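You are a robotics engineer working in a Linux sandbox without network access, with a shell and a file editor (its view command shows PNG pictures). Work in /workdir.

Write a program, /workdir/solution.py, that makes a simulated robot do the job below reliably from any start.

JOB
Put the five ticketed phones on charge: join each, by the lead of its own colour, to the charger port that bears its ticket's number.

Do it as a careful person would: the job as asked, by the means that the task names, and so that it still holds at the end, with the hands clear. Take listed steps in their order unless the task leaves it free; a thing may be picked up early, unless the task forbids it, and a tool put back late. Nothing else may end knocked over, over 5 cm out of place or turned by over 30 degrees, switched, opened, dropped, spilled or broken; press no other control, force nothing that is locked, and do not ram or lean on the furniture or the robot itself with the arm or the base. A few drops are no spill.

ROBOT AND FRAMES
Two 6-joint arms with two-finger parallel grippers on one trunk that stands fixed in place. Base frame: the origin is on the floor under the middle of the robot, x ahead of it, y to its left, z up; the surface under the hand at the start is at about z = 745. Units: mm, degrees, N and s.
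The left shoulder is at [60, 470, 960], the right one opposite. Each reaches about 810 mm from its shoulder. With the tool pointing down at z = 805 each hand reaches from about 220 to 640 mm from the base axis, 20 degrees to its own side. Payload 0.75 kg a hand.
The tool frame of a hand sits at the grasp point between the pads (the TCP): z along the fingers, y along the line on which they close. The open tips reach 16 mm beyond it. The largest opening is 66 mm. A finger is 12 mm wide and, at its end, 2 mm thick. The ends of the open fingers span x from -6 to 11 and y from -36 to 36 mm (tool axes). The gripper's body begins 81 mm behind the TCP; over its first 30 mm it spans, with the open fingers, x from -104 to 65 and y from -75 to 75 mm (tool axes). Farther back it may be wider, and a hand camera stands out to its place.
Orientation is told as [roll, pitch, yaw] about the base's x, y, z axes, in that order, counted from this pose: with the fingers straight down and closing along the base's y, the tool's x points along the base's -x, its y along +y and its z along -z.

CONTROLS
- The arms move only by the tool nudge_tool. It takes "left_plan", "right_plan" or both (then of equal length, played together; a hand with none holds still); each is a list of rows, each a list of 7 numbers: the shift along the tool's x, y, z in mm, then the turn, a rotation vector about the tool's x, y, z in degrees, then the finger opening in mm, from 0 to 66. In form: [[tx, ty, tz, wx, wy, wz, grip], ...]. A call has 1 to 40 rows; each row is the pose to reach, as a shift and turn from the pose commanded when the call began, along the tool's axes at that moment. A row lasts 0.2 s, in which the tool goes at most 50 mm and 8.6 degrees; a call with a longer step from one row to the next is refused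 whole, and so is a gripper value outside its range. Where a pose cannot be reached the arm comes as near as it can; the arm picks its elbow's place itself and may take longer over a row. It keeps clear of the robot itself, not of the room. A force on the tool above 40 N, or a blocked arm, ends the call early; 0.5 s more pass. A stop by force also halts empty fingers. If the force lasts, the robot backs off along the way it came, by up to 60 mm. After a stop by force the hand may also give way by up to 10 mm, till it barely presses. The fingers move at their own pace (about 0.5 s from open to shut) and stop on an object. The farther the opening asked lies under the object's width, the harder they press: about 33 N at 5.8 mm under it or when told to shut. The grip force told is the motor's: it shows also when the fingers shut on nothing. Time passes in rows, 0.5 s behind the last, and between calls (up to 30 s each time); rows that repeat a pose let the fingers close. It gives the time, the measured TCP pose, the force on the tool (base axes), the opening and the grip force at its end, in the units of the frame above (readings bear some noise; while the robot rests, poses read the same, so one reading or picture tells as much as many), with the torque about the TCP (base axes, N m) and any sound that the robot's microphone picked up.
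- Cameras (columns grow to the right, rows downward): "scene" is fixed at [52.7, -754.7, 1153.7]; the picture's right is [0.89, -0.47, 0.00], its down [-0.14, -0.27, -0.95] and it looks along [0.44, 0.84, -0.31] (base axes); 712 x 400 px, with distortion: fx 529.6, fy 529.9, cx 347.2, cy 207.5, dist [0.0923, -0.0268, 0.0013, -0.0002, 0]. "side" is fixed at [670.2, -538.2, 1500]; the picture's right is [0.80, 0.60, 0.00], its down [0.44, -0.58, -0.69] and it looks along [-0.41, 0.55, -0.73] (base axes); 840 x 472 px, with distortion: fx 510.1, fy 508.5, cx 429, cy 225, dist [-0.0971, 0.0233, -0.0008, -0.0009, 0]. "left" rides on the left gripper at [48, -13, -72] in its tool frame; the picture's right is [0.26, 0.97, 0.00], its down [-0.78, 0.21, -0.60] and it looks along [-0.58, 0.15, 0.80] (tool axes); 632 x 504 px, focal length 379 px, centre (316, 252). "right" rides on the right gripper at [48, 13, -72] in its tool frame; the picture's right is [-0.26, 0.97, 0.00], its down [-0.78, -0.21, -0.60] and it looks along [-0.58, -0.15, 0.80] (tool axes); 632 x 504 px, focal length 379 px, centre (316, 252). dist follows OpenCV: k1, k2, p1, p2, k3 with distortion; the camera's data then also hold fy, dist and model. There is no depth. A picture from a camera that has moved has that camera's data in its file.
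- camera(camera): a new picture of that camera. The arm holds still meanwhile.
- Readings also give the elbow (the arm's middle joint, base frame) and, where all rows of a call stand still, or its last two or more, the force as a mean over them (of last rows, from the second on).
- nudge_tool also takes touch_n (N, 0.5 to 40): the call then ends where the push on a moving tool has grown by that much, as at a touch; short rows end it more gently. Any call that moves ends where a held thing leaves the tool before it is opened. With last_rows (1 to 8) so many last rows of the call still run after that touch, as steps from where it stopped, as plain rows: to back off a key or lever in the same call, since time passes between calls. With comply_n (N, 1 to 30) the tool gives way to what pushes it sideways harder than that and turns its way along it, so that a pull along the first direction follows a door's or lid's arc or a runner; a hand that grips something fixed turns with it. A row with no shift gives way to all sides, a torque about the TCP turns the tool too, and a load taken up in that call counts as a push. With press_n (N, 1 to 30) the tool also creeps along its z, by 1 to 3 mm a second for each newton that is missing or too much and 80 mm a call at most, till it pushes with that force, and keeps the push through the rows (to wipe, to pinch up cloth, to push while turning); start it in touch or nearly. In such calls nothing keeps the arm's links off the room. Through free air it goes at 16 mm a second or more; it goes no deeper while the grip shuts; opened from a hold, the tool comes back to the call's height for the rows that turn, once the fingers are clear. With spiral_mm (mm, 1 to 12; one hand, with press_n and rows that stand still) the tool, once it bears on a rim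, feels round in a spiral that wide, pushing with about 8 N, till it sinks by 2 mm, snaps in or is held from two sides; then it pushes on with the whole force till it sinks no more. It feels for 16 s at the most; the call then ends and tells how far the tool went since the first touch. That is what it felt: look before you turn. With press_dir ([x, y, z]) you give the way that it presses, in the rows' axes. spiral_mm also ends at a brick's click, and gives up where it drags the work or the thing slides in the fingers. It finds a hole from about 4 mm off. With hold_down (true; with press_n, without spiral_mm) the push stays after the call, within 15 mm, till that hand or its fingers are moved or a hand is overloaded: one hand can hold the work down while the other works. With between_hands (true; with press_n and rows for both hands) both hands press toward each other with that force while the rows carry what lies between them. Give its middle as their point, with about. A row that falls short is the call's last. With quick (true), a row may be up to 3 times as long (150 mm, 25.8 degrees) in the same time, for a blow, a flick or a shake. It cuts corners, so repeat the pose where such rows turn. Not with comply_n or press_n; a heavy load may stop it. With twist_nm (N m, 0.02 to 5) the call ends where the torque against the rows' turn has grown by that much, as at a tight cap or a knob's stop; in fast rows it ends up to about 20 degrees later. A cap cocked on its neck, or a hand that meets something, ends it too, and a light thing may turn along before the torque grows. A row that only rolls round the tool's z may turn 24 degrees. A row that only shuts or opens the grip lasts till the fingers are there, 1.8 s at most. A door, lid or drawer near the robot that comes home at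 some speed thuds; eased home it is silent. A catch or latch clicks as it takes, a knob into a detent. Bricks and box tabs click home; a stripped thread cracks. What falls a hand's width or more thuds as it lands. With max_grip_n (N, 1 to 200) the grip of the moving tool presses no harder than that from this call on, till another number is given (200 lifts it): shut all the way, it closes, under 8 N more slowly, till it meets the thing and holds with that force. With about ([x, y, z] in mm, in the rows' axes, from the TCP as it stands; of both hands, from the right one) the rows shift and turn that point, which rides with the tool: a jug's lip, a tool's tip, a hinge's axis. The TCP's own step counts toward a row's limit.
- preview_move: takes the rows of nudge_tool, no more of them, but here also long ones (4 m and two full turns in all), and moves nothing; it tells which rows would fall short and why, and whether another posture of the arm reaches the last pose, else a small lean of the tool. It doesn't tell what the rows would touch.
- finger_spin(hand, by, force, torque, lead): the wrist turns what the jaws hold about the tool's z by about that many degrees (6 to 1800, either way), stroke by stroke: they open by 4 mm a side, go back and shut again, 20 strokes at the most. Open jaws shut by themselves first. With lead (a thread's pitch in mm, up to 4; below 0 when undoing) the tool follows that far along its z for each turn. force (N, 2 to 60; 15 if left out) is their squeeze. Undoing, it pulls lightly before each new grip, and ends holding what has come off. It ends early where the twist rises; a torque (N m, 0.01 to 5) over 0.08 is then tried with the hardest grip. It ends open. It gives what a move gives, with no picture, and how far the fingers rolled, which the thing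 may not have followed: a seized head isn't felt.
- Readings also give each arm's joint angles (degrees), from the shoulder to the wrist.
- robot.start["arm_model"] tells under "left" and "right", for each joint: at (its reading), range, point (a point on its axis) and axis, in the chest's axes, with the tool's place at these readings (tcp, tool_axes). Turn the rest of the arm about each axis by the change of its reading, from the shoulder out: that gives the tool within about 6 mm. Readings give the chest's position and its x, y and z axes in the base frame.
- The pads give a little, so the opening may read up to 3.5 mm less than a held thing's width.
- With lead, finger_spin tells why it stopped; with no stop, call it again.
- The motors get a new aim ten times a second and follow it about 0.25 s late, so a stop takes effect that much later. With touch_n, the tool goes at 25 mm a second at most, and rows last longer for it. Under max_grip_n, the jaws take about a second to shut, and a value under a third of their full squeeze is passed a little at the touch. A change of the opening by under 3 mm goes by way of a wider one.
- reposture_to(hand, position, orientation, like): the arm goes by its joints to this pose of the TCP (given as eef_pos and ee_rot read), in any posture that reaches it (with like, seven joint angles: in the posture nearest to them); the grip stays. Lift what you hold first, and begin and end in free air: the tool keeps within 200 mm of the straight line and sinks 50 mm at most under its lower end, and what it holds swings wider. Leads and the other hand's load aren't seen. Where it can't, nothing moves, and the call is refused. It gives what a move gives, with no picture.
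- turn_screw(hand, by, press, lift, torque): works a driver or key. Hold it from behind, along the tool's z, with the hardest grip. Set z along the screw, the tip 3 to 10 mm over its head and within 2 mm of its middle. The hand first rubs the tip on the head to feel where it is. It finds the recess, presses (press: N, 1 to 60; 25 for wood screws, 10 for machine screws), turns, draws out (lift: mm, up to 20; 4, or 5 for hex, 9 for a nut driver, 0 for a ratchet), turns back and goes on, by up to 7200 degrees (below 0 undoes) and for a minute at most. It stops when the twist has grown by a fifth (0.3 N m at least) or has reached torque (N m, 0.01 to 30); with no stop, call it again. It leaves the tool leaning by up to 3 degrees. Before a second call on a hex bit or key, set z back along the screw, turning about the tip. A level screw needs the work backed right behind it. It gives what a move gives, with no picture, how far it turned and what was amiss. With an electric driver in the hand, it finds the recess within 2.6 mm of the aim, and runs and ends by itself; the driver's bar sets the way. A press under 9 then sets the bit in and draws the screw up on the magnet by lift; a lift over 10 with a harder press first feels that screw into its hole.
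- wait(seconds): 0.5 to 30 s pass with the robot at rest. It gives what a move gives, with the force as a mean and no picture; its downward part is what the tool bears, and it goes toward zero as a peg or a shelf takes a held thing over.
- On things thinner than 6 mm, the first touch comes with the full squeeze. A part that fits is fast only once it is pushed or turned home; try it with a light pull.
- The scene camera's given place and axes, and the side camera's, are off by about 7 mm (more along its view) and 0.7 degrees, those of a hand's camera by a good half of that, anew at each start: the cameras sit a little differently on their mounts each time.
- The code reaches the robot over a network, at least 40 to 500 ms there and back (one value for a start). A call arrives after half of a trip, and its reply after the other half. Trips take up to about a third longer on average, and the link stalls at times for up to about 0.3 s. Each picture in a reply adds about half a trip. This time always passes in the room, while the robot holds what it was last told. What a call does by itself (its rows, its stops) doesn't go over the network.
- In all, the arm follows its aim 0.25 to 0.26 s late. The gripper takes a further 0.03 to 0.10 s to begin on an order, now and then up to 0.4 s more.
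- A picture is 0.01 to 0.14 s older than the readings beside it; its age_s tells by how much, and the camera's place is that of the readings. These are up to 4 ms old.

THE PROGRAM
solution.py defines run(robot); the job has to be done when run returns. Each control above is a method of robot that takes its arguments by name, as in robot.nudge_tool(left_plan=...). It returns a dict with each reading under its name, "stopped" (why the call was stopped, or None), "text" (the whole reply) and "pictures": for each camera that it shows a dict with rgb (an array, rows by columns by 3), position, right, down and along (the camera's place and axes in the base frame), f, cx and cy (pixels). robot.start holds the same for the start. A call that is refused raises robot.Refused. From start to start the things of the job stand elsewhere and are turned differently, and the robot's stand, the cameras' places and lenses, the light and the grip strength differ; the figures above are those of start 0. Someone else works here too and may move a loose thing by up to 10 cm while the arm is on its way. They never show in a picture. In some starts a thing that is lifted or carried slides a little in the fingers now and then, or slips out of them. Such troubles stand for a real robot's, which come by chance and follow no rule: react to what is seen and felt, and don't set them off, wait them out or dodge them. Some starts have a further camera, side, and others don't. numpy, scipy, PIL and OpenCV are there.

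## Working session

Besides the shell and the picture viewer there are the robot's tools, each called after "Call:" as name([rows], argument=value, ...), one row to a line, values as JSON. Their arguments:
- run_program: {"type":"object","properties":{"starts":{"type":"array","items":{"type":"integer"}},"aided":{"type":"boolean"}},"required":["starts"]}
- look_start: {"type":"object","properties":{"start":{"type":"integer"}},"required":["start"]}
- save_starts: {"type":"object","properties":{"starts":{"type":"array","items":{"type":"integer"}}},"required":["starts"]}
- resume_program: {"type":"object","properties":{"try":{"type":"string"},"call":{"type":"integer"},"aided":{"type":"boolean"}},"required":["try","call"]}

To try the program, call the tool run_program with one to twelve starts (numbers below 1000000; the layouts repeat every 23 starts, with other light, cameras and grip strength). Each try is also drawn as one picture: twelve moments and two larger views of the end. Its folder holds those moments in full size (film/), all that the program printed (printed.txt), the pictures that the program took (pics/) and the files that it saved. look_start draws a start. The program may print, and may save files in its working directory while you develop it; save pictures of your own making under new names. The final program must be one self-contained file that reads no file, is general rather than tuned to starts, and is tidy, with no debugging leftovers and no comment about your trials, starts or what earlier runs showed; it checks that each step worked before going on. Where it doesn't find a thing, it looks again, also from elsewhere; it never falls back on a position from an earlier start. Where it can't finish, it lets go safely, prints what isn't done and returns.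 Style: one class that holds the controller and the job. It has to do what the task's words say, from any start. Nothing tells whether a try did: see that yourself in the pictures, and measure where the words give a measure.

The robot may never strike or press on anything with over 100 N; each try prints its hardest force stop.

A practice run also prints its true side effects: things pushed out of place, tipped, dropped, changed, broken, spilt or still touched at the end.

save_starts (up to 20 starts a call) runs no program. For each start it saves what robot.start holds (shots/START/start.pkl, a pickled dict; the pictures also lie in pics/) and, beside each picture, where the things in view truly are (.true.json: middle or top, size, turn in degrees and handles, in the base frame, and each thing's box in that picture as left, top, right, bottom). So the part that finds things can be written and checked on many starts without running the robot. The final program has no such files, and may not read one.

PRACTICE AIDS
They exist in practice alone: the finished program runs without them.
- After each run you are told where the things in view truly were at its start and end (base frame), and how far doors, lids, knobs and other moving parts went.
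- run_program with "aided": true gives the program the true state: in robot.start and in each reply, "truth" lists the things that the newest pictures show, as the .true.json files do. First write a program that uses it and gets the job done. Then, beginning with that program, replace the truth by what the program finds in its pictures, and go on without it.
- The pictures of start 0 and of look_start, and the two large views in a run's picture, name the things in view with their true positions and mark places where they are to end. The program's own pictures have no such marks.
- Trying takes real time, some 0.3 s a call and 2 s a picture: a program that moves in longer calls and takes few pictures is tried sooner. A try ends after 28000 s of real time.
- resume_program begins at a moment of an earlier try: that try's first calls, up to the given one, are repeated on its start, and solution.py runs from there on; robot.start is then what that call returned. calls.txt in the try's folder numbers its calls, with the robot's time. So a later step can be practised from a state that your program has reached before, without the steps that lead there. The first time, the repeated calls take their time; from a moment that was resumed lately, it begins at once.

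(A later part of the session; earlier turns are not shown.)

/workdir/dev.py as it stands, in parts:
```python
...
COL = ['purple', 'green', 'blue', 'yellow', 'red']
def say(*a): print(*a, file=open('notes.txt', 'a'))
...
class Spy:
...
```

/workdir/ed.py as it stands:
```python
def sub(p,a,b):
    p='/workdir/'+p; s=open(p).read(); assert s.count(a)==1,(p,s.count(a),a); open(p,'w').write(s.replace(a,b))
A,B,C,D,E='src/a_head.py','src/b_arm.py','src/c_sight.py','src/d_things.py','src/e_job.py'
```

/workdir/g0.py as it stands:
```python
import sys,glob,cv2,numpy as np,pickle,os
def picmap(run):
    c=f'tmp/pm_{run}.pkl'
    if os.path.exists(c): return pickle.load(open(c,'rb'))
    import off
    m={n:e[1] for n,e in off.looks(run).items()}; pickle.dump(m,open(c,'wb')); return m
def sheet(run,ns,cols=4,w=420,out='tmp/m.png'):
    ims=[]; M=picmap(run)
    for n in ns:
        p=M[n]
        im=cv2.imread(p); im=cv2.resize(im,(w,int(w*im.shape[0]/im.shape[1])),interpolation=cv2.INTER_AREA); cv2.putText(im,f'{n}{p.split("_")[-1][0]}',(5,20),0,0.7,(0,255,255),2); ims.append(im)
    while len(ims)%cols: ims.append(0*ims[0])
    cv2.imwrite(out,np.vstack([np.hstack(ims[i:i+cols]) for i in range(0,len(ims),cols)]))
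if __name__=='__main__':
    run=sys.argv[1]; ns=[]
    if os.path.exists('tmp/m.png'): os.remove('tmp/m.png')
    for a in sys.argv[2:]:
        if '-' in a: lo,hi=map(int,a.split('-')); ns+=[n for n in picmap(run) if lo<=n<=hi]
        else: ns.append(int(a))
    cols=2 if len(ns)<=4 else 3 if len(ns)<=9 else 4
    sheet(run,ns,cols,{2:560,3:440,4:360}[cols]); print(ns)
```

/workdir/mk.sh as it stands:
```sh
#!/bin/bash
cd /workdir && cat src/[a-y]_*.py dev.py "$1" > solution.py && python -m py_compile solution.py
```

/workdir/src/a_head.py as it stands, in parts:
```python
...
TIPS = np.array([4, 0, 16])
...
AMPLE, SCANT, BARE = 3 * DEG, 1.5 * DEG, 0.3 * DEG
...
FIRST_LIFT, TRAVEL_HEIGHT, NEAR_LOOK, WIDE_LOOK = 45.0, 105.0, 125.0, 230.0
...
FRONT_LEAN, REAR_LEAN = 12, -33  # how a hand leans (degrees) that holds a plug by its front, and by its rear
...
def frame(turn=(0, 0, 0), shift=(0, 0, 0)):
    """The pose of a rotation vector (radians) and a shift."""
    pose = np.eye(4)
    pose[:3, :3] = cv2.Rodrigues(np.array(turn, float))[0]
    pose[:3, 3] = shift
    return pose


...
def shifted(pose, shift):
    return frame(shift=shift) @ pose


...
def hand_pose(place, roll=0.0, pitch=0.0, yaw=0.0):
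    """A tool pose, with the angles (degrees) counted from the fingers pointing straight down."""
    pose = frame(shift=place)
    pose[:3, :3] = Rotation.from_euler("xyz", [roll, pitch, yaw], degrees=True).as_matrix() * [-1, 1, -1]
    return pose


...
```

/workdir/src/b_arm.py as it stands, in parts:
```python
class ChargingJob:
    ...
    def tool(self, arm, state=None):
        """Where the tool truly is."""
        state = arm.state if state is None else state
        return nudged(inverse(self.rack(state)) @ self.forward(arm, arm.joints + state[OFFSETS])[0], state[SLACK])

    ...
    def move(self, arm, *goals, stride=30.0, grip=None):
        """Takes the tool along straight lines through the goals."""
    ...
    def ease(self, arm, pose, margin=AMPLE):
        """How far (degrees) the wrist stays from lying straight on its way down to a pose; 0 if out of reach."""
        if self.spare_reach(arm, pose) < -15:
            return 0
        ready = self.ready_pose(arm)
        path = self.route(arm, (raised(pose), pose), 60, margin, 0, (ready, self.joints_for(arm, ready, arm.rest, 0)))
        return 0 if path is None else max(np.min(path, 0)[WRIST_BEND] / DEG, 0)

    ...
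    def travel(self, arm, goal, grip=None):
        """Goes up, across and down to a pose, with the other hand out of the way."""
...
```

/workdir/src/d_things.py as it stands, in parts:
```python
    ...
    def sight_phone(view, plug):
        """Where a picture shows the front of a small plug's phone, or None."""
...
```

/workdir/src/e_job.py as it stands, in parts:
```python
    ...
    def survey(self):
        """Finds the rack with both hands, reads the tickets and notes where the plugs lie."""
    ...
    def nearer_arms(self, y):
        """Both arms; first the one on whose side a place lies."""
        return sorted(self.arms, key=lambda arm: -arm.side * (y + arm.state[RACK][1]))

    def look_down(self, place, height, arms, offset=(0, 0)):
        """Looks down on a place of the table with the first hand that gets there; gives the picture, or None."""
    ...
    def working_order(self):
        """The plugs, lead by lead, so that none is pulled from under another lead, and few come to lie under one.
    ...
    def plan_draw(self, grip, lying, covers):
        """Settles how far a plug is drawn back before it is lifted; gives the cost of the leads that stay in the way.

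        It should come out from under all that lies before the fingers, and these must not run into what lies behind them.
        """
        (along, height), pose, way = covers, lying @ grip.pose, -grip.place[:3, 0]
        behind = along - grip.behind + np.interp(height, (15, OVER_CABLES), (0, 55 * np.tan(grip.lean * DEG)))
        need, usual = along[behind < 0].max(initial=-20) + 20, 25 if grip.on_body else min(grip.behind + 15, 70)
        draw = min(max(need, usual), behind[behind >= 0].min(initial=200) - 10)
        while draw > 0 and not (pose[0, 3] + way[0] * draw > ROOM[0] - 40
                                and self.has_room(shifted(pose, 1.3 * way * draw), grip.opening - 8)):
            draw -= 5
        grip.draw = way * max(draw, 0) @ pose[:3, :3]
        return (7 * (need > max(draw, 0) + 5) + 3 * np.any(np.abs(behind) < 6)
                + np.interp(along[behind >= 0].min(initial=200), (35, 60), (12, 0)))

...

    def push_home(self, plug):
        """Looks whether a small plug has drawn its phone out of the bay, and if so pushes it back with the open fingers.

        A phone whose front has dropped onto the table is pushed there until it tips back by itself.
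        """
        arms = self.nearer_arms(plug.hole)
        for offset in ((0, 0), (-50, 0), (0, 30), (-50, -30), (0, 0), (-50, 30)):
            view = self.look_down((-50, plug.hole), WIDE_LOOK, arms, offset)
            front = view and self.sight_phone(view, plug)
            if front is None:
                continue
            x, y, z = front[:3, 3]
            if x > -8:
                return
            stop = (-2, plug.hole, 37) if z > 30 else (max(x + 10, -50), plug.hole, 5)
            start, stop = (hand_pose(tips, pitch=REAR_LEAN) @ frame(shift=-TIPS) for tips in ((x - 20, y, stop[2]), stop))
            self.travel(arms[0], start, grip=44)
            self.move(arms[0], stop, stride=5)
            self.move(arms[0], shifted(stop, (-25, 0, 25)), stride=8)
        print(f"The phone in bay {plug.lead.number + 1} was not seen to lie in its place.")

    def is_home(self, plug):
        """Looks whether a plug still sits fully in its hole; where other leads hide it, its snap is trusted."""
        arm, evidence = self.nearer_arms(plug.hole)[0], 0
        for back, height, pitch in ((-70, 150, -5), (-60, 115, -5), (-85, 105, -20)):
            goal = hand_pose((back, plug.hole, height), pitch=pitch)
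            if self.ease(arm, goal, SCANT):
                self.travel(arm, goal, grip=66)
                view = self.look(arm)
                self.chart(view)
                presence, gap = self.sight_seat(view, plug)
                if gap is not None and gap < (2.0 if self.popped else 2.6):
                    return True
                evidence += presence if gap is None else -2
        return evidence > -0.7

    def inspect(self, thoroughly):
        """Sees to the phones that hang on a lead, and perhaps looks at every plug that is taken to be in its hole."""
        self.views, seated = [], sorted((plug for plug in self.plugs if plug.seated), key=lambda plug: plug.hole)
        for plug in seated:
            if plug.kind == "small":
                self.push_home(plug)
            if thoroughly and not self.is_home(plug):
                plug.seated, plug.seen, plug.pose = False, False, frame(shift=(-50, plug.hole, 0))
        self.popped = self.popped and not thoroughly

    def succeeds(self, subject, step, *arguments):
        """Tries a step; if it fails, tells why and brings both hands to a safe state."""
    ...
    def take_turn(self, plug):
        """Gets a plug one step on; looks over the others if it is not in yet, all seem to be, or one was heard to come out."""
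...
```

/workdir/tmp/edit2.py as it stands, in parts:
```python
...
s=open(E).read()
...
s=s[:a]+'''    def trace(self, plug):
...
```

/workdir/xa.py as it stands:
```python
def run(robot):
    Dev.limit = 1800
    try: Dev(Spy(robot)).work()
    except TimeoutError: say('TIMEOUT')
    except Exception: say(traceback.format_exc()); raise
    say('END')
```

```bash
cd /workdir; grep -B6 -A6 STOPPED runs/020_start20/notes.txt | cut -c1-220; grep -c STOPPED runs/020_*/notes.txt; grep -h "cannot rea" -B4 runs/020_start{16,21}/notes.txt | cut -c1-200
```

```text
     trim to [-21.3  72.7   5.2] off [0.3 1.  0.4]
   settled 0.4 above
 grip 0 -> 15.7 33.3 F [-1.3  2.6  2.3]
  #199 l t430 [-46.4  84.1  66.4] [  0.1 -32.3 -24. ] want [ 112 -893  716] miss [-24  27 -26  41 -40 -17] F [ 1.9 -0.8 -1.6] w 15.7 j5 25 
  #200 look l 59 [ 0. -0. -0.] [0.2 0.1 0.3]
 held True [-16.9  -0.   16.7] [  0.7 -32.9   0.1] 0.84 [-31.3  77.   49.7] [ -0.4   0.7 -24.4] TRUE [-31.3  77.4  49. ] yaw -25.0 tilt 90 z[45. 54.]
    STOPPED 201 stopped in row 8 (left hand): the held thing left the tool; the commanded pose is now the measured one
  #201 l t434 [-54.   40.4  99. ] [  0.5 -32.3  -4.9] want [  878  1067 -2189] miss [-141 -555  472  263 -260 -755] F [ 2.8 -3.2 -1.1] w 0.0 j5 47 stopped in row 8 (left hand): the held thing left the tool; the commanded
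SETBACK large green RuntimeError('the left hand was stopped: stopped in row 8 (left hand): the held thing left the tool; the commanded pose is now the measured one')
   recover left
  #202 l t436 [-68.3  42.3 104.7] [  0.5 -32.2  -5.1] want [ 137 -171  305] miss [-25 -72  31  49   9 -88] F [ 2.9 -2.9 -1.6] w 0.0 j5 47 
 grip 8.0 -> 8.1 0.0 F [ 2.1 -3.4 -0.2]
  #204 l t441 [-89.2  44.8 164.5] [ -0.5 -32.3  -4.6] want [ 191 -730   97] miss [-21 -31  48  -3 -66  45] F [ 2.3 -2.8 -0.9] w 8.1 j5 52 
runs/020_start0/notes.txt:0
runs/020_start1/notes.txt:0
runs/020_start10/notes.txt:0
runs/020_start12/notes.txt:0
runs/020_start15/notes.txt:0
runs/020_start16/notes.txt:1
runs/020_start18/notes.txt:0
runs/020_start20/notes.txt:1
runs/020_start21/notes.txt:0
runs/020_start22/notes.txt:1
runs/020_start3/notes.txt:0
runs/020_start4/notes.txt:0
 held True [ 3.3 13.2  8.3] [-58.8  -1.8   2.9] 0.77 [-147.1  -57.7  146.8] [-40.2  -3.7   7.1] TRUE [-148.3  -52.8  144. ] yaw 29.0 tilt 94 z[136. 152.]
 grip 66 -> 65.7 0.1 F [0.  0.2 0. ]
  #457 r t895 [-194.3 -428.1  260.3] [-0.1  0.1 -0.5] want [  -4 -248 -657] miss [-15   5  18 -28 -12  -1] F [ 0.6 -0.4 -1.8] w 65.7 j5 75 
  #458 r t897 [-194.2 -422.4  217.4] [ 0.1 -0.1  0.4] want [ 61 256 622] miss [ 40   5 -20   6  -2   2] F [ 0.4 -0.1  1.4] w 65.7 j5 67 
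SETBACK small purple RuntimeError('the right hand cannot reach that far')
--
 held True [  4.4 -11.1  -0.1] [90.5  0.9  0.3] 0.83 [-142.  -108.   137.9] [-20.8   4.5  11.2] TRUE [-158.9 -113.9  138. ] yaw 200.0 tilt 83 z[129. 147.]
 grip 66 -> 65.9 0.0 F [-0.6  0.  -0.6]
  #311 l t565 [-194.2  317.2  262.4] [-0.  -0.5  0.3] want [   3 -253 -652] miss [  1  13 -28   2 -26 -15] F [-0.1  0.7 -1.1] w 65.9 j5 77 
  #312 l t567 [-196.2  316.6  217.6] [ 0.1 -0.3  0.1] want [ 19 238 645] miss [  7  -8  25 -18 -45  27] F [0.4 0.  1.2] w 65.9 j5 68 
SETBACK large purple RuntimeError('the left hand cannot reach that far')
```

```bash
cd /workdir; sed -i 's/(35, 60), (12, 0)/(38, 60), (12, 0)/' src/e_job.py; cat > xc.py <<'EOF'
class Drag(Dev):
    def let_go(s, arm, spare=12):
        p = arm.held
        if p and p.seated and p.kind == 'small' and s.drags:
            d = s.drags.pop(0); here = s.tool(arm); say('DRAG', d)
            s.move(arm, shifted(here, (-d, 0, 0)), *([shifted(here, (-d, 0, -25))] if d > 76 else []), stride=5)
        super().let_go(arm, spare)
def run(robot):
    j = Drag(Spy(robot)); k = int(abs(robot.start['left_eef_pos'][0]) * 10) % 4
    j.drags = [(90, 120, 140, 105)[k], (40, 130, 65, 85)[k]]
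    try:
        j.survey(); order = [p for p in j.working_order() if p.kind == 'small']
        order = [p for p in order if COL[p.lead.number] in ('green', 'red')]
        for p in order:
            for _ in range(3):
                if not p.seated: j.take_turn(p)
            if p.seated: j.succeeds('looking', j.push_home, p); say('HOME', j.is_home(p))
    except Exception: say(traceback.format_exc()); raise
    say('END')
EOF
./mk.sh xc.py
```

```text
(no output)
```

Call:
run_program(starts=[2,5,6,7,8,9], aided=true)

```text
start 2: the program ran to its end; ended at 322 s after 153 calls; force stops 0; side effects: none; picture: runs/021_start2/film.png
truly, at the start (base frame, mm): red lead middle [301.0, -35.0, 749.0]; large red plug middle [400.0, 25.0, 749.0], turned -77.0 degrees; small red plug middle [440.0, -19.0, 749.0], turned -80.0 degrees; yellow lead middle [359.0, -283.0, 747.0]; large yellow plug middle [483.0, -245.0, 749.0], turned -85.0 degrees; small yellow plug middle [488.0, -297.0, 749.0], turned -85.0 degrees; blue lead middle [299.0, 313.0, 747.0]; large blue plug middle [427.0, 292.0, 749.0], turned -111.0 degrees; small blue plug middle [408.0, 243.0, 749.0], turned -111.0 degrees; green lead middle [302.0, 144.0, 747.0]; large green plug middle [419.0, 198.0, 749.0], turned -77.0 degrees; small green plug middle [430.0, 148.0, 749.0], turned -77.0 degrees; purple lead middle [314.0, -67.0, 747.0]; large purple plug middle [443.0, -75.0, 749.0], turned -101.0 degrees; small purple plug middle [429.0, -125.0, 749.0], turned -107.0 degrees; blue phone middle [600.0, -75.0, 785.0], turned -90.0 degrees
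truly, at the end (base frame, mm): red lead middle [415.0, 173.0, 755.0]; large red plug middle [436.0, 40.0, 749.0], turned -176.0 degrees; small red plug middle [515.0, 274.0, 785.0], turned -87.0 degrees; yellow lead middle [359.0, -283.0, 747.0]; large yellow plug middle [483.0, -245.0, 749.0], turned -85.0 degrees; small yellow plug middle [488.0, -297.0, 749.0], turned -85.0 degrees; blue lead middle [313.0, 311.0, 747.0]; large blue plug middle [440.0, 305.0, 749.0], turned -101.0 degrees; small blue plug middle [430.0, 249.0, 749.0], turned -108.0 degrees; green lead middle [393.0, -14.0, 760.0]; large green plug middle [413.0, 195.0, 750.0], turned -21.0 degrees; small green plug middle [515.0, -164.0, 785.0], turned 87.0 degrees; purple lead middle [327.0, -73.0, 747.0]; large purple plug middle [443.0, -75.0, 749.0], turned -101.0 degrees; small purple plug middle [457.0, -121.0, 749.0], turned -101.0 degrees; red phone middle [600.0, 274.0, 785.0], turned -90.0 degrees

start 5: the program ran to its end; ended at 381 s after 201 calls; force stops 0; side effects: none; picture: runs/021_start5/film.png
truly, at the start (base frame, mm): red lead middle [311.0, -10.0, 747.0]; large red plug middle [435.0, 26.0, 749.0], turned -86.0 degrees; small red plug middle [438.0, -26.0, 749.0], turned -86.0 degrees; yellow lead middle [375.0, -360.0, 747.0]; large yellow plug middle [466.0, -267.0, 749.0], turned -56.0 degrees; small yellow plug middle [495.0, -310.0, 749.0], turned -56.0 degrees; blue lead middle [293.0, 298.0, 747.0]; large blue plug middle [421.0, 313.0, 749.0], turned -95.0 degrees; small blue plug middle [416.0, 261.0, 749.0], turned -95.0 degrees; green lead middle [355.0, 86.0, 747.0]; large green plug middle [481.0, 114.0, 749.0], turned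 -89.0 degrees; small green plug middle [481.0, 62.0, 749.0], turned -89.0 degrees; purple lead middle [358.0, -115.0, 747.0]; large purple plug middle [487.0, -121.0, 749.0], turned -105.0 degrees; small purple plug middle [474.0, -172.0, 749.0], turned -105.0 degrees; yellow phone middle [600.0, 185.0, 785.0], turned -90.0 degrees
truly, at the end (base frame, mm): red lead middle [355.0, 168.0, 770.0]; large red plug middle [299.0, -18.0, 749.0], turned -18.0 degrees; small red plug middle [515.0, 273.0, 785.0], turned -86.0 degrees; yellow lead middle [375.0, -360.0, 747.0]; large yellow plug middle [466.0, -267.0, 749.0], turned -56.0 degrees; small yellow plug middle [495.0, -310.0, 749.0], turned -56.0 degrees; blue lead middle [293.0, 297.0, 747.0]; large blue plug middle [421.0, 313.0, 749.0], turned -95.0 degrees; small blue plug middle [418.0, 259.0, 749.0], turned -92.0 degrees; green lead middle [397.0, -50.0, 757.0]; large green plug middle [484.0, 114.0, 749.0], turned -42.0 degrees; small green plug middle [516.0, -164.0, 785.0], turned -93.0 degrees; purple lead middle [392.0, -94.0, 747.0]; large purple plug middle [496.0, -125.0, 749.0], turned -128.0 degrees; small purple plug middle [509.0, -176.0, 749.0], turned -113.0 degrees; green phone middle [600.0, -165.0, 785.0], turned -90.0 degrees
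Setback with the small plug for bay 2: the left hand was stopped: stopped in row 8 (left hand): the held thing left the tool; the commanded pose is now the measured one

start 6: the program ran to its end; ended at 319 s after 154 calls; force stops 0; side effects: none; picture: runs/021_start6/film.png
truly, at the start (base frame, mm): red lead middle [352.0, 51.0, 748.0]; large red plug middle [479.0, 75.0, 749.0], turned -89.0 degrees; small red plug middle [477.0, 23.0, 749.0], turned -90.0 degrees; yellow lead middle [354.0, -228.0, 748.0]; large yellow plug middle [476.0, -267.0, 749.0], turned -121.0 degrees; small yellow plug middle [453.0, -313.0, 749.0], turned -121.0 degrees; blue lead middle [355.0, 385.0, 747.0]; large blue plug middle [477.0, 343.0, 749.0], turned -120.0 degrees; small blue plug middle [451.0, 299.0, 749.0], turned -120.0 degrees; green lead middle [277.0, 84.0, 748.0]; large green plug middle [379.0, 164.0, 749.0], turned -64.0 degrees; small green plug middle [401.0, 116.0, 749.0], turned -63.0 degrees; purple lead middle [315.0, -135.0, 748.0]; large purple plug middle [452.0, -121.0, 749.0], turned -95.0 degrees; small purple plug middle [428.0, -168.0, 749.0], turned -93.0 degrees; blue phone middle [600.0, -75.0, 785.0], turned -90.0 degrees
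truly, at the end (base frame, mm): red lead middle [381.0, 188.0, 772.0]; large red plug middle [483.0, 98.0, 749.0], turned 78.0 degrees; small red plug middle [516.0, 274.0, 785.0], turned -87.0 degrees; yellow lead middle [355.0, -226.0, 748.0]; large yellow plug middle [476.0, -267.0, 749.0], turned -121.0 degrees; small yellow plug middle [453.0, -313.0, 749.0], turned -121.0 degrees; blue lead middle [376.0, 373.0, 747.0]; large blue plug middle [477.0, 343.0, 749.0], turned -121.0 degrees; small blue plug middle [504.0, 306.0, 749.0], turned -111.0 degrees; green lead middle [369.0, -29.0, 763.0]; large green plug middle [377.0, 167.0, 749.0], turned -35.0 degrees; small green plug middle [516.0, -163.0, 785.0], turned 85.0 degrees; purple lead middle [318.0, -134.0, 748.0]; large purple plug middle [452.0, -121.0, 749.0], turned -95.0 degrees; small purple plug middle [436.0, -168.0, 749.0], turned -95.0 degrees; green phone middle [600.0, -165.0, 785.0], turned -90.0 degrees

start 7: the program ran to its end; ended at 360 s after 176 calls; force stops 0; side effects: none; picture: runs/021_start7/film.png
truly, at the start (base frame, mm): red lead middle [295.0, 2.0, 747.0]; large red plug middle [413.0, 55.0, 749.0], turned -77.0 degrees; small red plug middle [424.0, 5.0, 749.0], turned -77.0 degrees; yellow lead middle [332.0, -226.0, 747.0]; large yellow plug middle [460.0, -210.0, 749.0], turned -94.0 degrees; small yellow plug middle [456.0, -262.0, 749.0], turned -94.0 degrees; blue lead middle [358.0, 253.0, 747.0]; large blue plug middle [458.0, 342.0, 749.0], turned -59.0 degrees; small blue plug middle [475.0, 293.0, 749.0], turned -62.0 degrees; green lead middle [354.0, 210.0, 749.0]; large green plug middle [483.0, 233.0, 749.0], turned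 -93.0 degrees; small green plug middle [478.0, 181.0, 749.0], turned -94.0 degrees; purple lead middle [358.0, -67.0, 747.0]; large purple plug middle [480.0, -24.0, 749.0], turned -82.0 degrees; small purple plug middle [487.0, -75.0, 749.0], turned -82.0 degrees; blue phone middle [600.0, -75.0, 785.0], turned -90.0 degrees
truly, at the end (base frame, mm): red lead middle [373.0, 205.0, 759.0]; large red plug middle [313.0, 53.0, 749.0], turned 165.0 degrees; small red plug middle [516.0, 274.0, 785.0], turned -88.0 degrees; yellow lead middle [332.0, -226.0, 747.0]; large yellow plug middle [460.0, -210.0, 749.0], turned -94.0 degrees; small yellow plug middle [456.0, -262.0, 749.0], turned -94.0 degrees; blue lead middle [397.0, 245.0, 748.0]; large blue plug middle [458.0, 343.0, 749.0], turned -64.0 degrees; small blue plug middle [510.0, 318.0, 749.0], turned -30.0 degrees; green lead middle [425.0, -31.0, 755.0]; large green plug middle [472.0, 173.0, 749.0], turned -22.0 degrees; small green plug middle [515.0, -164.0, 785.0], turned 90.0 degrees; purple lead middle [358.0, -67.0, 747.0]; large purple plug middle [480.0, -24.0, 749.0], turned -82.0 degrees; small purple plug middle [487.0, -75.0, 749.0], turned -82.0 degrees; green phone middle [600.0, -165.0, 785.0], turned -90.0 degrees
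Setback with the small plug for bay 2: the fingers came down on something

start 8: the program ran to its end; ended at 458 s after 211 calls; force stops 0; side effects: none; picture: runs/021_start8/film.png
truly, at the start (base frame, mm): red lead middle [348.0, 32.0, 748.0]; large red plug middle [468.0, 78.0, 749.0], turned -80.0 degrees; small red plug middle [477.0, 27.0, 749.0], turned -80.0 degrees; yellow lead middle [288.0, -316.0, 747.0]; large yellow plug middle [373.0, -218.0, 749.0], turned -53.0 degrees; small yellow plug middle [405.0, -260.0, 749.0], turned -53.0 degrees; blue lead middle [345.0, 220.0, 747.0]; large blue plug middle [442.0, 306.0, 749.0], turned -60.0 degrees; small blue plug middle [468.0, 260.0, 749.0], turned -60.0 degrees; green lead middle [272.0, 59.0, 748.0]; large green plug middle [378.0, 134.0, 749.0], turned -67.0 degrees; small green plug middle [396.0, 84.0, 749.0], turned -65.0 degrees; purple lead middle [277.0, -156.0, 747.0]; large purple plug middle [378.0, -75.0, 749.0], turned -63.0 degrees; small purple plug middle [401.0, -121.0, 749.0], turned -63.0 degrees; blue phone middle [600.0, -75.0, 785.0], turned -90.0 degrees
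truly, at the end (base frame, mm): red lead middle [404.0, 175.0, 756.0]; large red plug middle [448.0, 67.0, 749.0], turned -156.0 degrees; small red plug middle [516.0, 273.0, 785.0], turned -86.0 degrees; yellow lead middle [288.0, -316.0, 747.0]; large yellow plug middle [373.0, -218.0, 749.0], turned -53.0 degrees; small yellow plug middle [405.0, -260.0, 749.0], turned -53.0 degrees; blue lead middle [375.0, 232.0, 747.0]; large blue plug middle [494.0, 298.0, 749.0], turned -65.0 degrees; small blue plug middle [487.0, 265.0, 749.0], turned -61.0 degrees; green lead middle [387.0, -26.0, 757.0]; large green plug middle [401.0, 186.0, 750.0], turned -22.0 degrees; small green plug middle [516.0, -164.0, 785.0], turned 87.0 degrees; purple lead middle [277.0, -156.0, 747.0]; large purple plug middle [378.0, -75.0, 749.0], turned -63.0 degrees; small purple plug middle [401.0, -121.0, 749.0], turned -63.0 degrees; red phone middle [600.0, 275.0, 785.0], turned -90.0 degrees
Setback with the small plug for bay 2: the right hand was stopped: stopped in row 9 (right hand): the held thing left the tool; the commanded pose is now the measured one

start 9: the program ran to its end; ended at 309 s after 158 calls; force stops 1, the hardest at 42 N; side effects: none; picture: runs/021_start9/film.png
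truly, at the start (base frame, mm): red lead middle [289.0, -2.0, 747.0]; large red plug middle [387.0, 82.0, 749.0], turned -61.0 degrees; small red plug middle [412.0, 37.0, 749.0], turned -61.0 degrees; yellow lead middle [360.0, -269.0, 747.0]; large yellow plug middle [479.0, -218.0, 749.0], turned -78.0 degrees; small yellow plug middle [489.0, -269.0, 749.0], turned -78.0 degrees; blue lead middle [268.0, 272.0, 747.0]; large blue plug middle [397.0, 289.0, 749.0], turned -94.0 degrees; small blue plug middle [392.0, 237.0, 749.0], turned -94.0 degrees; green lead middle [338.0, 160.0, 747.0]; large green plug middle [465.0, 185.0, 749.0], turned -91.0 degrees; small green plug middle [464.0, 133.0, 749.0], turned -91.0 degrees; purple lead middle [349.0, -46.0, 747.0]; large purple plug middle [463.0, 23.0, 749.0], turned -94.0 degrees; small purple plug middle [460.0, -29.0, 749.0], turned -94.0 degrees; green phone middle [600.0, -165.0, 785.0], turned -90.0 degrees
truly, at the end (base frame, mm): red lead middle [304.0, 212.0, 749.0]; large red plug middle [269.0, 61.0, 749.0], turned 176.0 degrees; small red plug middle [438.0, 274.0, 754.0], turned -88.0 degrees; yellow lead middle [360.0, -269.0, 747.0]; large yellow plug middle [479.0, -218.0, 749.0], turned -78.0 degrees; small yellow plug middle [489.0, -269.0, 749.0], turned -78.0 degrees; blue lead middle [269.0, 272.0, 747.0]; large blue plug middle [397.0, 288.0, 749.0], turned -92.0 degrees; small blue plug middle [392.0, 237.0, 749.0], turned -95.0 degrees; green lead middle [408.0, -27.0, 757.0]; large green plug middle [461.0, 168.0, 749.0], turned -23.0 degrees; small green plug middle [516.0, -165.0, 785.0], turned 88.0 degrees; purple lead middle [348.0, -46.0, 747.0]; large purple plug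 middle [462.0, 26.0, 749.0], turned -93.0 degrees; small purple plug middle [460.0, -29.0, 749.0], turned -94.0 degrees; green phone middle [600.0, -165.0, 785.0], turned -90.0 degrees
Setback with looking: the left hand was stopped: stopped in row 15 (left hand): the force on the tool passed its limit at 42 N (the readings are from after the stop); the commanded pose is now the measured one
```

```bash
cd /workdir; for s in 2 5 6 7 8 9; do echo == $s; grep -E "^DRAG|   phone|HOME|STOPPED|heard" runs/021_start$s/notes.txt | cut -c1-130; done; awk '/^DRAG/{n++} n==2' runs/021_start9/notes.txt | cut -c1-170
```

```text
== 2
    heard 83 ['heard: snap']
DRAG 120
   phone green [-119.3 -217.     6.7] [  0.  -15.7   0. ] [-122.    1.  -11.]
   phone green [ -55. -220.   40.] [0. 0. 0.] [-55.  -1.   0.]
   phone green [  -0.5 -220.    40. ] [0. 0. 0.] [0. 0. 0.]
   phone green [  -0.5 -220.    40. ] [0. 0. 0.] [0. 0. 0.]
HOME True
    heard 134 ['heard: snap']
DRAG 130
   phone red [-127.5  217.     6.8] [  0.  -14.7   0. ] [-130.   -1.  -11.]
   phone red [-52. 220.  40.] [0. 0. 0.] [-51.   0.   0.]
   phone red [  0. 220.  40.] [0. 0. 0.] [ 0. -1.  0.]
   phone red [  0. 220.  40.] [0. 0. 0.] [ 0. -1.  0.]
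HOME True
== 5
    heard 75 ['heard: snap']
DRAG 120
   phone red [-117.3  220.     6.7] [  0. -16.   0.] [-121.    0.  -10.]
   phone red [-51. 220.  40.] [0. 0. 0.] [-51.   0.   0.]
   phone red [  0. 220.  40.] [0. 0. 0.] [0. 0. 0.]
   phone red [  0. 220.  40.] [0. 0. 0.] [0. 0. 0.]
HOME True
    STOPPED 112 stopped in row 8 (left hand): the held thing left the tool; the commanded pose is now the measured one
   phone red [  0. 220.  40.] [0. 0. 0.] [0. 0. 0.]
   phone red [  0. 220.  40.] [0. 0. 0.] [0. 0. 0.]
    heard 182 ['heard: snap']
DRAG 130
   phone green [-129.6 -220.     6.8] [  0.  -14.5   0. ] [-132.    1.  -14.]
   phone green [ -56.5 -220.    40. ] [0. 0. 0.] [-56.   0.   0.]
   phone green [  -0.5 -220.    40. ] [0. 0. 0.] [0. 0. 0.]
   phone green [   0. -220.   40.] [0. 0. 0.] [0. 0. 0.]
HOME True
== 6
    heard 70 ['heard: snap']
DRAG 105
   phone red [-107.   220.     6.7] [  0.  -17.5   0. ] [-110.    0.  -10.]
   phone red [-57.5 220.   40. ] [0. 0. 0.] [-57.   0.   0.]
   phone red [  0. 220.  40.] [0. 0. 0.] [0. 0. 0.]
   phone red [  0. 220.  40.] [0. 0. 0.] [0. 0. 0.]
HOME True
    heard 136 ['heard: snap']
DRAG 85
   phone green [ -80.  -220.     6.4] [  0.  -23.1   0. ] [-86.   0.  -4.]
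   phone green [ -53. -220.   40.] [0. 0. 0.] [-53.   0.   0.]
   phone green [   0. -220.   40.] [0. 0. 0.] [0. 0. 0.]
   phone green [   0. -220.   40.] [0. 0. 0.] [0. 0. 0.]
HOME True
== 7
    heard 72 ['heard: snap']
DRAG 105
   phone red [-102.9  217.     6.7] [  0.  -18.1   0. ] [-106.   -1.  -10.]
   phone red [-63. 220.  40.] [0. 0. 0.] [-62.   0.   0.]
   phone red [  0. 220.  40.] [0. 0. 0.] [0. 0. 0.]
   phone red [  0. 220.  40.] [0. 0. 0.] [0. 0. 0.]
HOME True
   phone red [  0. 220.  40.] [0. 0. 0.] [0. 0. 0.]
    heard 158 ['heard: snap']
DRAG 85
   phone green [ -80.  -220.     6.4] [  0.  -23.1   0. ] [-87.   0.  -4.]
   phone green [ -54. -220.   40.] [0. 0. 0.] [-54.   1.   0.]
   phone green [   0. -220.   40.] [0. 0. 0.] [0. 0. 0.]
   phone green [   0. -220.   40.] [0. 0. 0.] [0. 0. 0.]
HOME True
== 8
    STOPPED 55 stopped in row 9 (right hand): the held thing left the tool; the commanded pose is now the measured one
    heard 55 ['heard: thud']
    heard 118 ['heard: snap']
DRAG 105
   phone green [-100.8 -217.     6.6] [  0.  -18.5   0. ] [-105.    1.  -10.]
   phone green [ -57.5 -220.    40. ] [0. 0. 0.] [-57.   0.   0.]
   phone green [   0. -220.   40.] [0. 0. 0.] [0. 0. 0.]
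   phone green [  -0.5 -220.    40. ] [0. 0. 0.] [0. 0. 0.]
HOME True
   phone green [   0. -220.   40.] [0. 0. 0.] [0. 0. 0.]
    heard 193 ['heard: snap']
DRAG 85
   phone red [-82.1 223.    6.5] [  0.  -22.6   0. ] [-89.   1.  -5.]
   phone red [-47. 220.  40.] [0. 0. 0.] [-47.   0.   0.]
   phone red [  0. 220.  40.] [0. 0. 0.] [0. 0. 0.]
   phone red [  0.5 220.   40. ] [0. 0. 0.] [0. 0. 0.]
HOME True
== 9
    heard 72 ['heard: snap']
DRAG 120
   phone red [-117.3  220.     6.7] [  0. -16.   0.] [-121.    0.  -11.]
    STOPPED 81 stopped in row 15 (left hand): the force on the tool passed its limit at 42 N (the readings are from after the stop
   phone red [-75.8 220.    6.4] [  0.  -24.4   0. ] [-82.   0.  -4.]
   phone red [-75.8 220.    6.4] [  0.  -24.4   0. ] [-82.   0.  -4.]
   phone red [-73.6 220.    6.3] [  0. -25.   0.] [-82.   0.  -4.]
HOME True
    heard 139 ['heard: snap']
DRAG 130
   phone green [-127.5 -217.     6.8] [  0.  -14.7   0. ] [-129.    2.  -15.]
   phone green [ -59. -220.   40.] [0. 0. 0.] [-59.   0.   0.]
   phone green [   0. -220.   40.] [0. 0. 0.] [0. 0. 0.]
   phone green [  -0.5 -220.    40. ] [0. 0. 0.] [0. 0. 0.]
HOME True
DRAG 130
  #141 r t266 [-108.1 -221.1   53.7] [  2.2 -39.5  -1.3] want [ 867 -667 1391] miss [-18  14  29 -45 -45  62] F [ 1.7  1.2 -0.5] w 11.5 j5 30 
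  #142 r t270 [-155.4 -215.8   33.4] [  2.6 -40.   -1.2] want [646 106 580] miss [ 17 -16 -31 -20 -20  12] F [-0.7 -1.2  0.6] w 11.5 j5 32 
 grip 27.5 -> 27.7 0.1 F [-0.5 -0.9  0.7]
  #144 r t274 [-179.1 -214.    88.3] [  3.2 -40.2  -1.6] want [  361 -1076   321] miss [ -15   44  -24 -110  -25  110] F [ 1.2  2.2 -1.5] w 27.7 j5 36 
TRIED small green True t274
  #145 r t277 [-101.2 -221.6  231.7] [-0.   0.  -0.2] want [-2265   379 -4906] miss [-26   1 -35  -1  39  -2] F [-2.6 -1.5 -0.5] w 65.8 j5 83 
  #146 look r 81 [ 0. -0.  0.] [-0.2  0.   0.2]
   phone green [-127.5 -217.     6.8] [  0.  -14.7   0. ] [-129.    2.  -15.]
  #147 r t282 [-156.3 -214.5   20.5] [  0.  -32.7   0.5] want [1674  787 4279] miss [ 45 -10   6  55 -18 -55] F [-1.1 -1.   1.5] w 44.2 j5 29 
  #148 r t287 [ -60.2 -216.7   19.9] [ -0.1 -32.7   0.5] want [-1166   678 -1497] miss [ 63  -7  20  52   9 -26] F [-5.7 -1.5  3.3] w 44.2 j5 27 
  #149 r t290 [ -76.8 -225.    43.5] [ -0.1 -32.5  -0.5] want [ 186 -558  455] miss [ -85   25  -18   85  -12 -102] F [ 1.2  1.  -1.2] w 44.2 j5 29 
  #150 r t293 [-153.7 -221.1  232.8] [ 0.  -0.3 -0. ] want [ -273 -1650 -2090] miss [  9 -54  25 -20   6  16] F [ 0.   0.9 -0.6] w 65.9 j5 79 
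  #151 look r 77 [-0. -0. -0.] [-0.2  0.  -0. ]
   phone green [ -59. -220.   40.] [0. 0. 0.] [-59.   0.   0.]
  #152 r t297 [ -85.7 -220.6   49.4] [ -0.4 -32.7   0.2] want [ 386 1562 2126] miss [11 38  1  0 13  6] F [1.3 0.5 1.5] w 44.1 j5 30 
  #153 r t301 [  -9.  -218.6   53.1] [  0.1 -33.2   0. ] want [ -725   701 -1495] miss [ 27 -16  28 -43  -9  61] F [-4.4 -1.4  0.5] w 44.1 j5 31 
  #154 r t304 [ -29.8 -220.9   77.9] [ -0.3 -33.5   0.2] want [ 185 -555  476] miss [-13  17 -18 -90   1  47] F [ 2.7  0.9 -1.4] w 44.1 j5 33 
  #155 r t306 [-102.8 -252.   232.6] [ 0.3 -0.5 -0.7] want [ -598 -1319 -1706] miss [-16 -72  61  -7 -43  52] F [ 0.2  0.4 -0.9] w 65.9 j5 80 
  #156 look r 86 [0. 0. 0.] [0.1 0.  0.1]
   phone green [   0. -220.   40.] [0. 0. 0.] [0. 0. 0.]
  #157 r t309 [ -69.3 -216.8  150. ] [ 0.2 -5.1  0.3] want [ 189 1078  -95] miss [ 18  33 -55  13  -3 -18] F [-2.3 -1.3 -1.3] w 65.9 j5 67 
  #158 look r 70 [ 0. -0. -0.] [ 0.2 -0.   0.2]
   phone green [  -0.5 -220.    40. ] [0. 0. 0.] [0. 0. 0.]
   seat small green (np.float64(1.0), np.float64(0.05798733376349355)) TRUE [ -17.7 -219.7   40. ] yaw 178.0 tilt 89 z[36. 44.]
HOME True
END
```

```bash
cd /workdir; awk '/^DRAG/{n++} n==1' runs/021_start9/notes.txt | cut -c1-170 | head -40; python g0.py 021_start9 76-100; for s in 2 5 6 7 8; do grep -A3 -E "   phone.*  6\.[0-9]\]" runs/021_start$s/notes.txt | grep -E "^  #" | awk 'NR%3==2' | cut -c1-170; done
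```

```text
DRAG 120
  #74 l t140 [-91.1 221.4  58.7] [ -0.8 -25.8   1.5] want [ 620 -833 1572] miss [-15  19   6  27  11 -68] F [ 3. -1. -2.] w 11.4 j5 18 
  #75 l t145 [-134.3  218.9   38.1] [ -1.6 -26.5   1.8] want [477  20 785] miss [  21  -54   39 -116   -7  114] F [ 0.4  0.  -0.1] w 11.4 j5 15 
 grip 27.4 -> 27.3 0.0 F [ 0.6 -0.5  0.6]
  #77 l t149 [-152.   219.7   95.7] [ -1.4 -25.8   2.2] want [  217 -1260   152] miss [-25  51 -33  22 -20 -29] F [ 2.2 -0.8 -2. ] w 27.3 j5 23 
TRIED small red True t149
  #78 l t151 [-103.8  222.3  230.9] [-0.3 -0.2  0.4] want [-1279   297 -3937] miss [-27 -62  68  13 -37  12] F [-2.4  1.1  0.1] w 65.7 j5 74 
  #79 look l 37 [-0.1 -0.1 -0.1] [-0.3  0.4  0. ]
   phone red [-117.3  220.     6.7] [  0. -16.   0.] [-121.    0.  -11.]
  #80 l t156 [-138.7  210.9   28. ] [ -0.6 -34.2  -0.6] want [1492 1357 4146] miss [ 73 -71 -83  53  23 -98] F [-7.9  5.4 18.5] w 45.1 j5 20 
    STOPPED 81 stopped in row 15 (left hand): the force on the tool passed its limit at 42 N (the readings are from after the stop); the commanded pose is now the measure
  #81 l t160 [-85.6 211.4  19.9] [  0.  -32.4  -0.4] want [-1056   697 -1438] miss [ 385 -189  427 -285  123  635] F [-0.3  0.2  2.6] w 48.5 j5 16 stopped in row 15 (left
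SETBACK inspect RuntimeError('the left hand was stopped: stopped in row 15 (left hand): the force on the tool passed its limit at 42 N (the readings are from after the st
   recover left
 grip 56.5 -> 56.3 0.1 F [ 0.6 -0.4  0. ]
  #83 l t164 [-107.9  214.6   75.6] [  0.5 -32.2   0.2] want [  239 -1211   365] miss [ -6  38  17 -36  15  93] F [ 1.9 -0.5 -1.1] w 56.3 j5 20 
  #84 l t168 [-196.   315.2  217.9] [ 0.2 -0.7  0.1] want [-1873 -2767  -574] miss [ 14 -32  -5 -51 -22  45] F [ 0.8 -1.6 -0.9] w 56.3 j5 67 
   recover right
  #85 l t171 [-69.5 221.4 149.4] [ 0.2 -4.9 -0.3] want [  655  2996 -2382] miss [-13  11  -6 -15  11 -32] F [-1.3  0.9 -0.1] w 66.1 j5 57 
  #86 look l 0 [-0.  0. -0.] [0. 0. 0.]
   phone red [-75.8 220.    6.4] [  0.  -24.4   0. ] [-82.   0.  -4.]
   seat small red (np.float64(1.0), None) TRUE [-78.3 219.3   9. ] yaw 2.0 tilt 103 z[ 2. 17.]
  #87 l t173 [-60.8 219.7 113.7] [ 0.3 -4.7 -0.2] want [-43 461  17] miss [ 15  25 -14 -18  29   4] F [-0.4  0.6  0.7] w 66.1 j5 52 
  #88 look l 0 [-0.  0.  0.] [-0. -0.  0.]
   phone red [-75.8 220.    6.4] [  0.  -24.4   0. ] [-82.   0.  -4.]
   seat small red (np.float64(0.75), None) TRUE [-78.3 219.3   9. ] yaw 2.0 tilt 103 z[ 2. 17.]
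  #89 l t176 [-85.8 222.  104.8] [  0.5 -20.   -0.5] want [ 538 -792 1768] miss [ -4 -12  25 -46  16 -10] F [ 1.9 -1.5 -1.3] w 66.1 j5 31 
  #90 look l 0 [ 0. -0.  0.] [-0.  0.  0.]
   phone red [-73.6 220.    6.3] [  0. -25.   0.] [-82.   0.  -4.]
   seat small red (np.float64(0.8333333333333334), np.float64(1.121541821070786)) TRUE [-78.3 219.3   9. ] yaw 2.0 tilt 103 z[ 2. 17.]
HOME True
CK 90 t176 ADVANCE small green
  #91 l t179 [-83.3  80.1 125.9] [ 0.1 -0.3  0.1] want [  924  2057 -4211] miss [  6 -68 103 -24 -48  22] F [-2.4  0.9  0.8] w 66.1 j5 67 
  #92 look l 69 [0. 0. 0.] [-0.1 -0.   0.4]
   fit small green [-52.1  77.8   4.5] [ 0.1 -0.  -1.3] q 0.94 (1.00 0.81) m 1.09 looks 1 cpu 0.1
 found small green [-52.1  77.8   4.5] [ 0.1 -0.  -1.3] TRUE [-52.3  77.7   4. ] yaw -2.0 tilt 90 z[0. 8.]
   covers []
 leg left passed cost 1.5 grip 0.0 [ 5.8  0.  14.3] [ 0. 12.  0.] 26.206784885199042 behind 1 draw 25 body cpu 0.2
  #93 l t183 [-30.7  76.5  72.4] [ 0.  11.4 -1. ] want [ -583  2128 -2848] miss [  -6   56 -130  -34   20   40] F [ 0.8 -0.5  0.6] w 39.9 j5 85 
  #94 look l 40 [-0.  -0.   0.1] [-0.1  0.3  0.6]
[79, 86, 88, 90, 92, 94]
  #92 r t195 [ -59.6 -220.    19.6] [ -0.2 -32.8  -0.1] want [-1019   645 -1410] miss [ 45 -15  52 -18  30  79] F [-4.1 -1.2  1.4] w 44.0 j5 28 
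  #143 l t300 [-55.7 214.9  21.7] [ -0.9 -33.5  -0.1] want [-1134   686 -1610] miss [  42   -7   12 -269  -45  289] F [-4.3 -0.3  0.8] w 44.4 j5 18 
  #84 l t167 [-55.7 216.8  20.9] [ -0.5 -33.2   0.1] want [ -956   618 -1507] miss [  30    2    0 -115  -21  144] F [-3.6  0.7  1.4] w 44.2 j5 18 
  #191 r t360 [ -58.3 -217.3   20.4] [  0.1 -33.    0.3] want [-1124   711 -1611] miss [ 45  -6  18 -15  -7  29] F [-5.6 -1.6  2.4] w 44.1 j5 29 
  #79 l t165 [-57.6 215.   20.6] [ -0.3 -32.7  -0.1] want [ -916   529 -1289] miss [  62    0  -24  177  -14 -130] F [-6.2  1.   5.1] w 44.1 j5 14 
  #144 r t297 [ -57.7 -217.5   20.6] [  0.3 -33.1   0. ] want [-535  376 -841] miss [ 37  -8  21 -35 -21  64] F [-3.9 -0.7  1.7] w 43.9 j5 28 
  #80 l t168 [-60.8 210.1  22. ] [ -0.6 -33.1  -0.5] want [ -796   568 -1276] miss [139 -31  30 -54 -12 124] F [-11.4   2.   11.8] w 44.1 j5 20 
  #166 r t337 [ -57.1 -217.6   20.3] [  0.2 -32.9   0.1] want [-571  366 -817] miss [31  4 -5 18 -5  2] F [-2.7 -1.   2. ] w 44.1 j5 24 
  #127 r t275 [ -59.4 -218.6   20.4] [ -0.1 -32.9   0.3] want [ -810   508 -1127] miss [ 49 -20  45 -13  10  39] F [-4.2 -2.   2.2] w 44.1 j5 28 
  #201 l t435 [-53.3 210.7  23.7] [ -0.8 -33.9  -0. ] want [-462  458 -937] miss [  92    9  -67 -148   11  200] F [-8.3  1.3 11.5] w 44.2 j5 17 
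```

View /workdir/tmp/m.png

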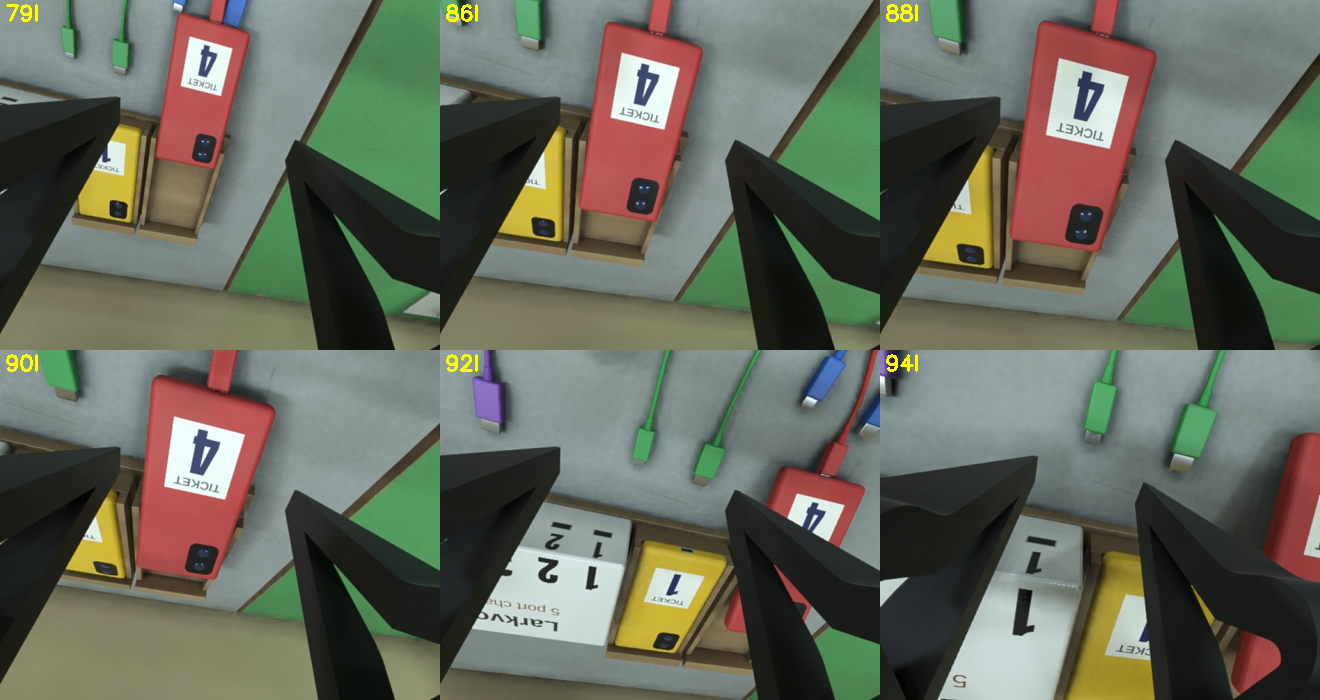

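```bash
cd /workdir; cat > tmp/edit3.py <<'EOF'
from ed import *
s=open(E).read()
a=s.index('    def push_home(self, plug):'); b=s.index('    def is_home(self, plug):')
s=s[:a]+'''    def push_phone(self, arm, plug, front, opening):
        """Pushes a phone along its bay with the open fingers, one on each side of its plug, while that takes little force.

        A phone whose front has dropped onto the table is pushed there, until it tips back by itself.
        """
        x, y, z = front[:3, 3]
        stop = (-2, plug.hole, 37) if z > 30 else (max(x + 10, -50), plug.hole, 5)
        way = np.linspace((x - 18, y, stop[2]), stop, int((stop[0] - x) / 15) + 3)
        lean = REAR_LEAN if self.ease(arm, hand_pose(way[0], pitch=REAR_LEAN), SCANT) > 20 else -22
        poses = [hand_pose(tips, pitch=lean) @ frame(shift=-TIPS) for tips in way]
        self.travel(arm, shifted(poses[0], (0, 0, 15)), grip=opening)
        for pose in poses:
            if np.linalg.norm(arm.force) < 14:
                self.move(arm, pose, stride=5)
        self.move(arm, shifted(self.tool(arm), (-25, 0, 25)), stride=8)

    def restore_phone(self, plug):
        """Looks whether a small plug has drawn its phone out of the bay, and if so pushes it back."""
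        arms = self.nearer_arms(plug.hole)
        for offset, opening in zip(((0, 0), (-50, 0), (0, 30), (-50, -30)) * 2, (44, 44, 30, 58, 44, 36, 52, 44)):
            view = self.look_down((-50, plug.hole), WIDE_LOOK, arms, offset)
            front = view and self.sight_phone(view, plug)
            if front is not None:
                if front[0, 3] > -8:
                    return
                self.push_phone(arms[0], plug, front, opening)
        print(f"The phone in bay {plug.lead.number + 1} was not seen to lie in its place.")

'''+s[b:]
s=s.replace('self.push_home(plug)','self.restore_phone(plug)')
open(E,'w').write(s)
EOF
python tmp/edit3.py; sed -i 's/j.push_home/j.restore_phone/' xc.py; sed -i 's/Dev.limit = 1800/Dev.limit = 2200/' xa.py; ./mk.sh xa.py; python s1.py 021 | cut -c1-160
```

```text
== runs/021_start2
CROSS ['red/purple 43:0']
37 t69 small green [-86,95,4][0,0,13] <l passed 0.0> P SNAP
102 t217 small red [-76,-72,4][0,2,10] <l direct 0.1> SNAP
== runs/021_start5
CROSS []
37 t64 small red [-78,-80,4][0,3,4] <l direct 0.1> SNAP
94 t188 small green [-35,7,4][0,1,0] <l passed 3.9> P !the left hand was stopped: stopped in row 8 
116 t224 PHONES
118 t227 small green [-50,1,4][1,2,-6] <l laid 0.2> nomeet
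143 t277 PHONES
145 t280 small green [-116,-110,3][1,1,-42] <r direct 0.5> SNAP
== runs/021_start6
CROSS ['blue/green 99:0', 'yellow/purple 34:34', 'yellow/green 1:0', 'red/green 64:65', 'red/yellow 0:5']
37 t71 small red [-39,-33,4][1,2,0] <l direct 0.3> SNAP
89 t188 small green [-116,66,4][0,-1,23] <l passed 0.0> P SNAP
== runs/021_start7
CROSS ['blue/green 0:261']
37 t72 small red [-92,-48,4][0,1,14] <l direct 0.1> SNAP
90 t191 small green [-39,125,4][1,0,-3] <l passed 0.0> !the fingers came down on something')
102 t217 PHONES
104 t219 small green [-38,125,4][0,0,-3] <l passed 0.4> P SNAP
== runs/021_start8
CROSS ['yellow/green 6:1', 'red/green 58:62', 'red/yellow 0:8']
37 t74 small green [-120,33,4][1,1,26] <r direct 2.9> !the right hand was stopped: stopped in row 9
59 t135 PHONES
59 t135 small green [-124,29,3][1,1,20] <l passed 4.7> P SNAP
137 t298 small red [-40,-24,4][0,1,33] <r laid 0.1> nomeet
158 t349 PHONES
160 t352 small red [-132,-37,3][0,1,48] <l direct 1.8> SNAP
== runs/021_start9
CROSS []
37 t69 small red [-105,-14,5][-1,2,29] <l direct 3.7> SNAP !the left hand was stopped: stopped in row 15
90 t176 small green [-52,78,4][0,0,-1] <l passed 0.0> P SNAP
```

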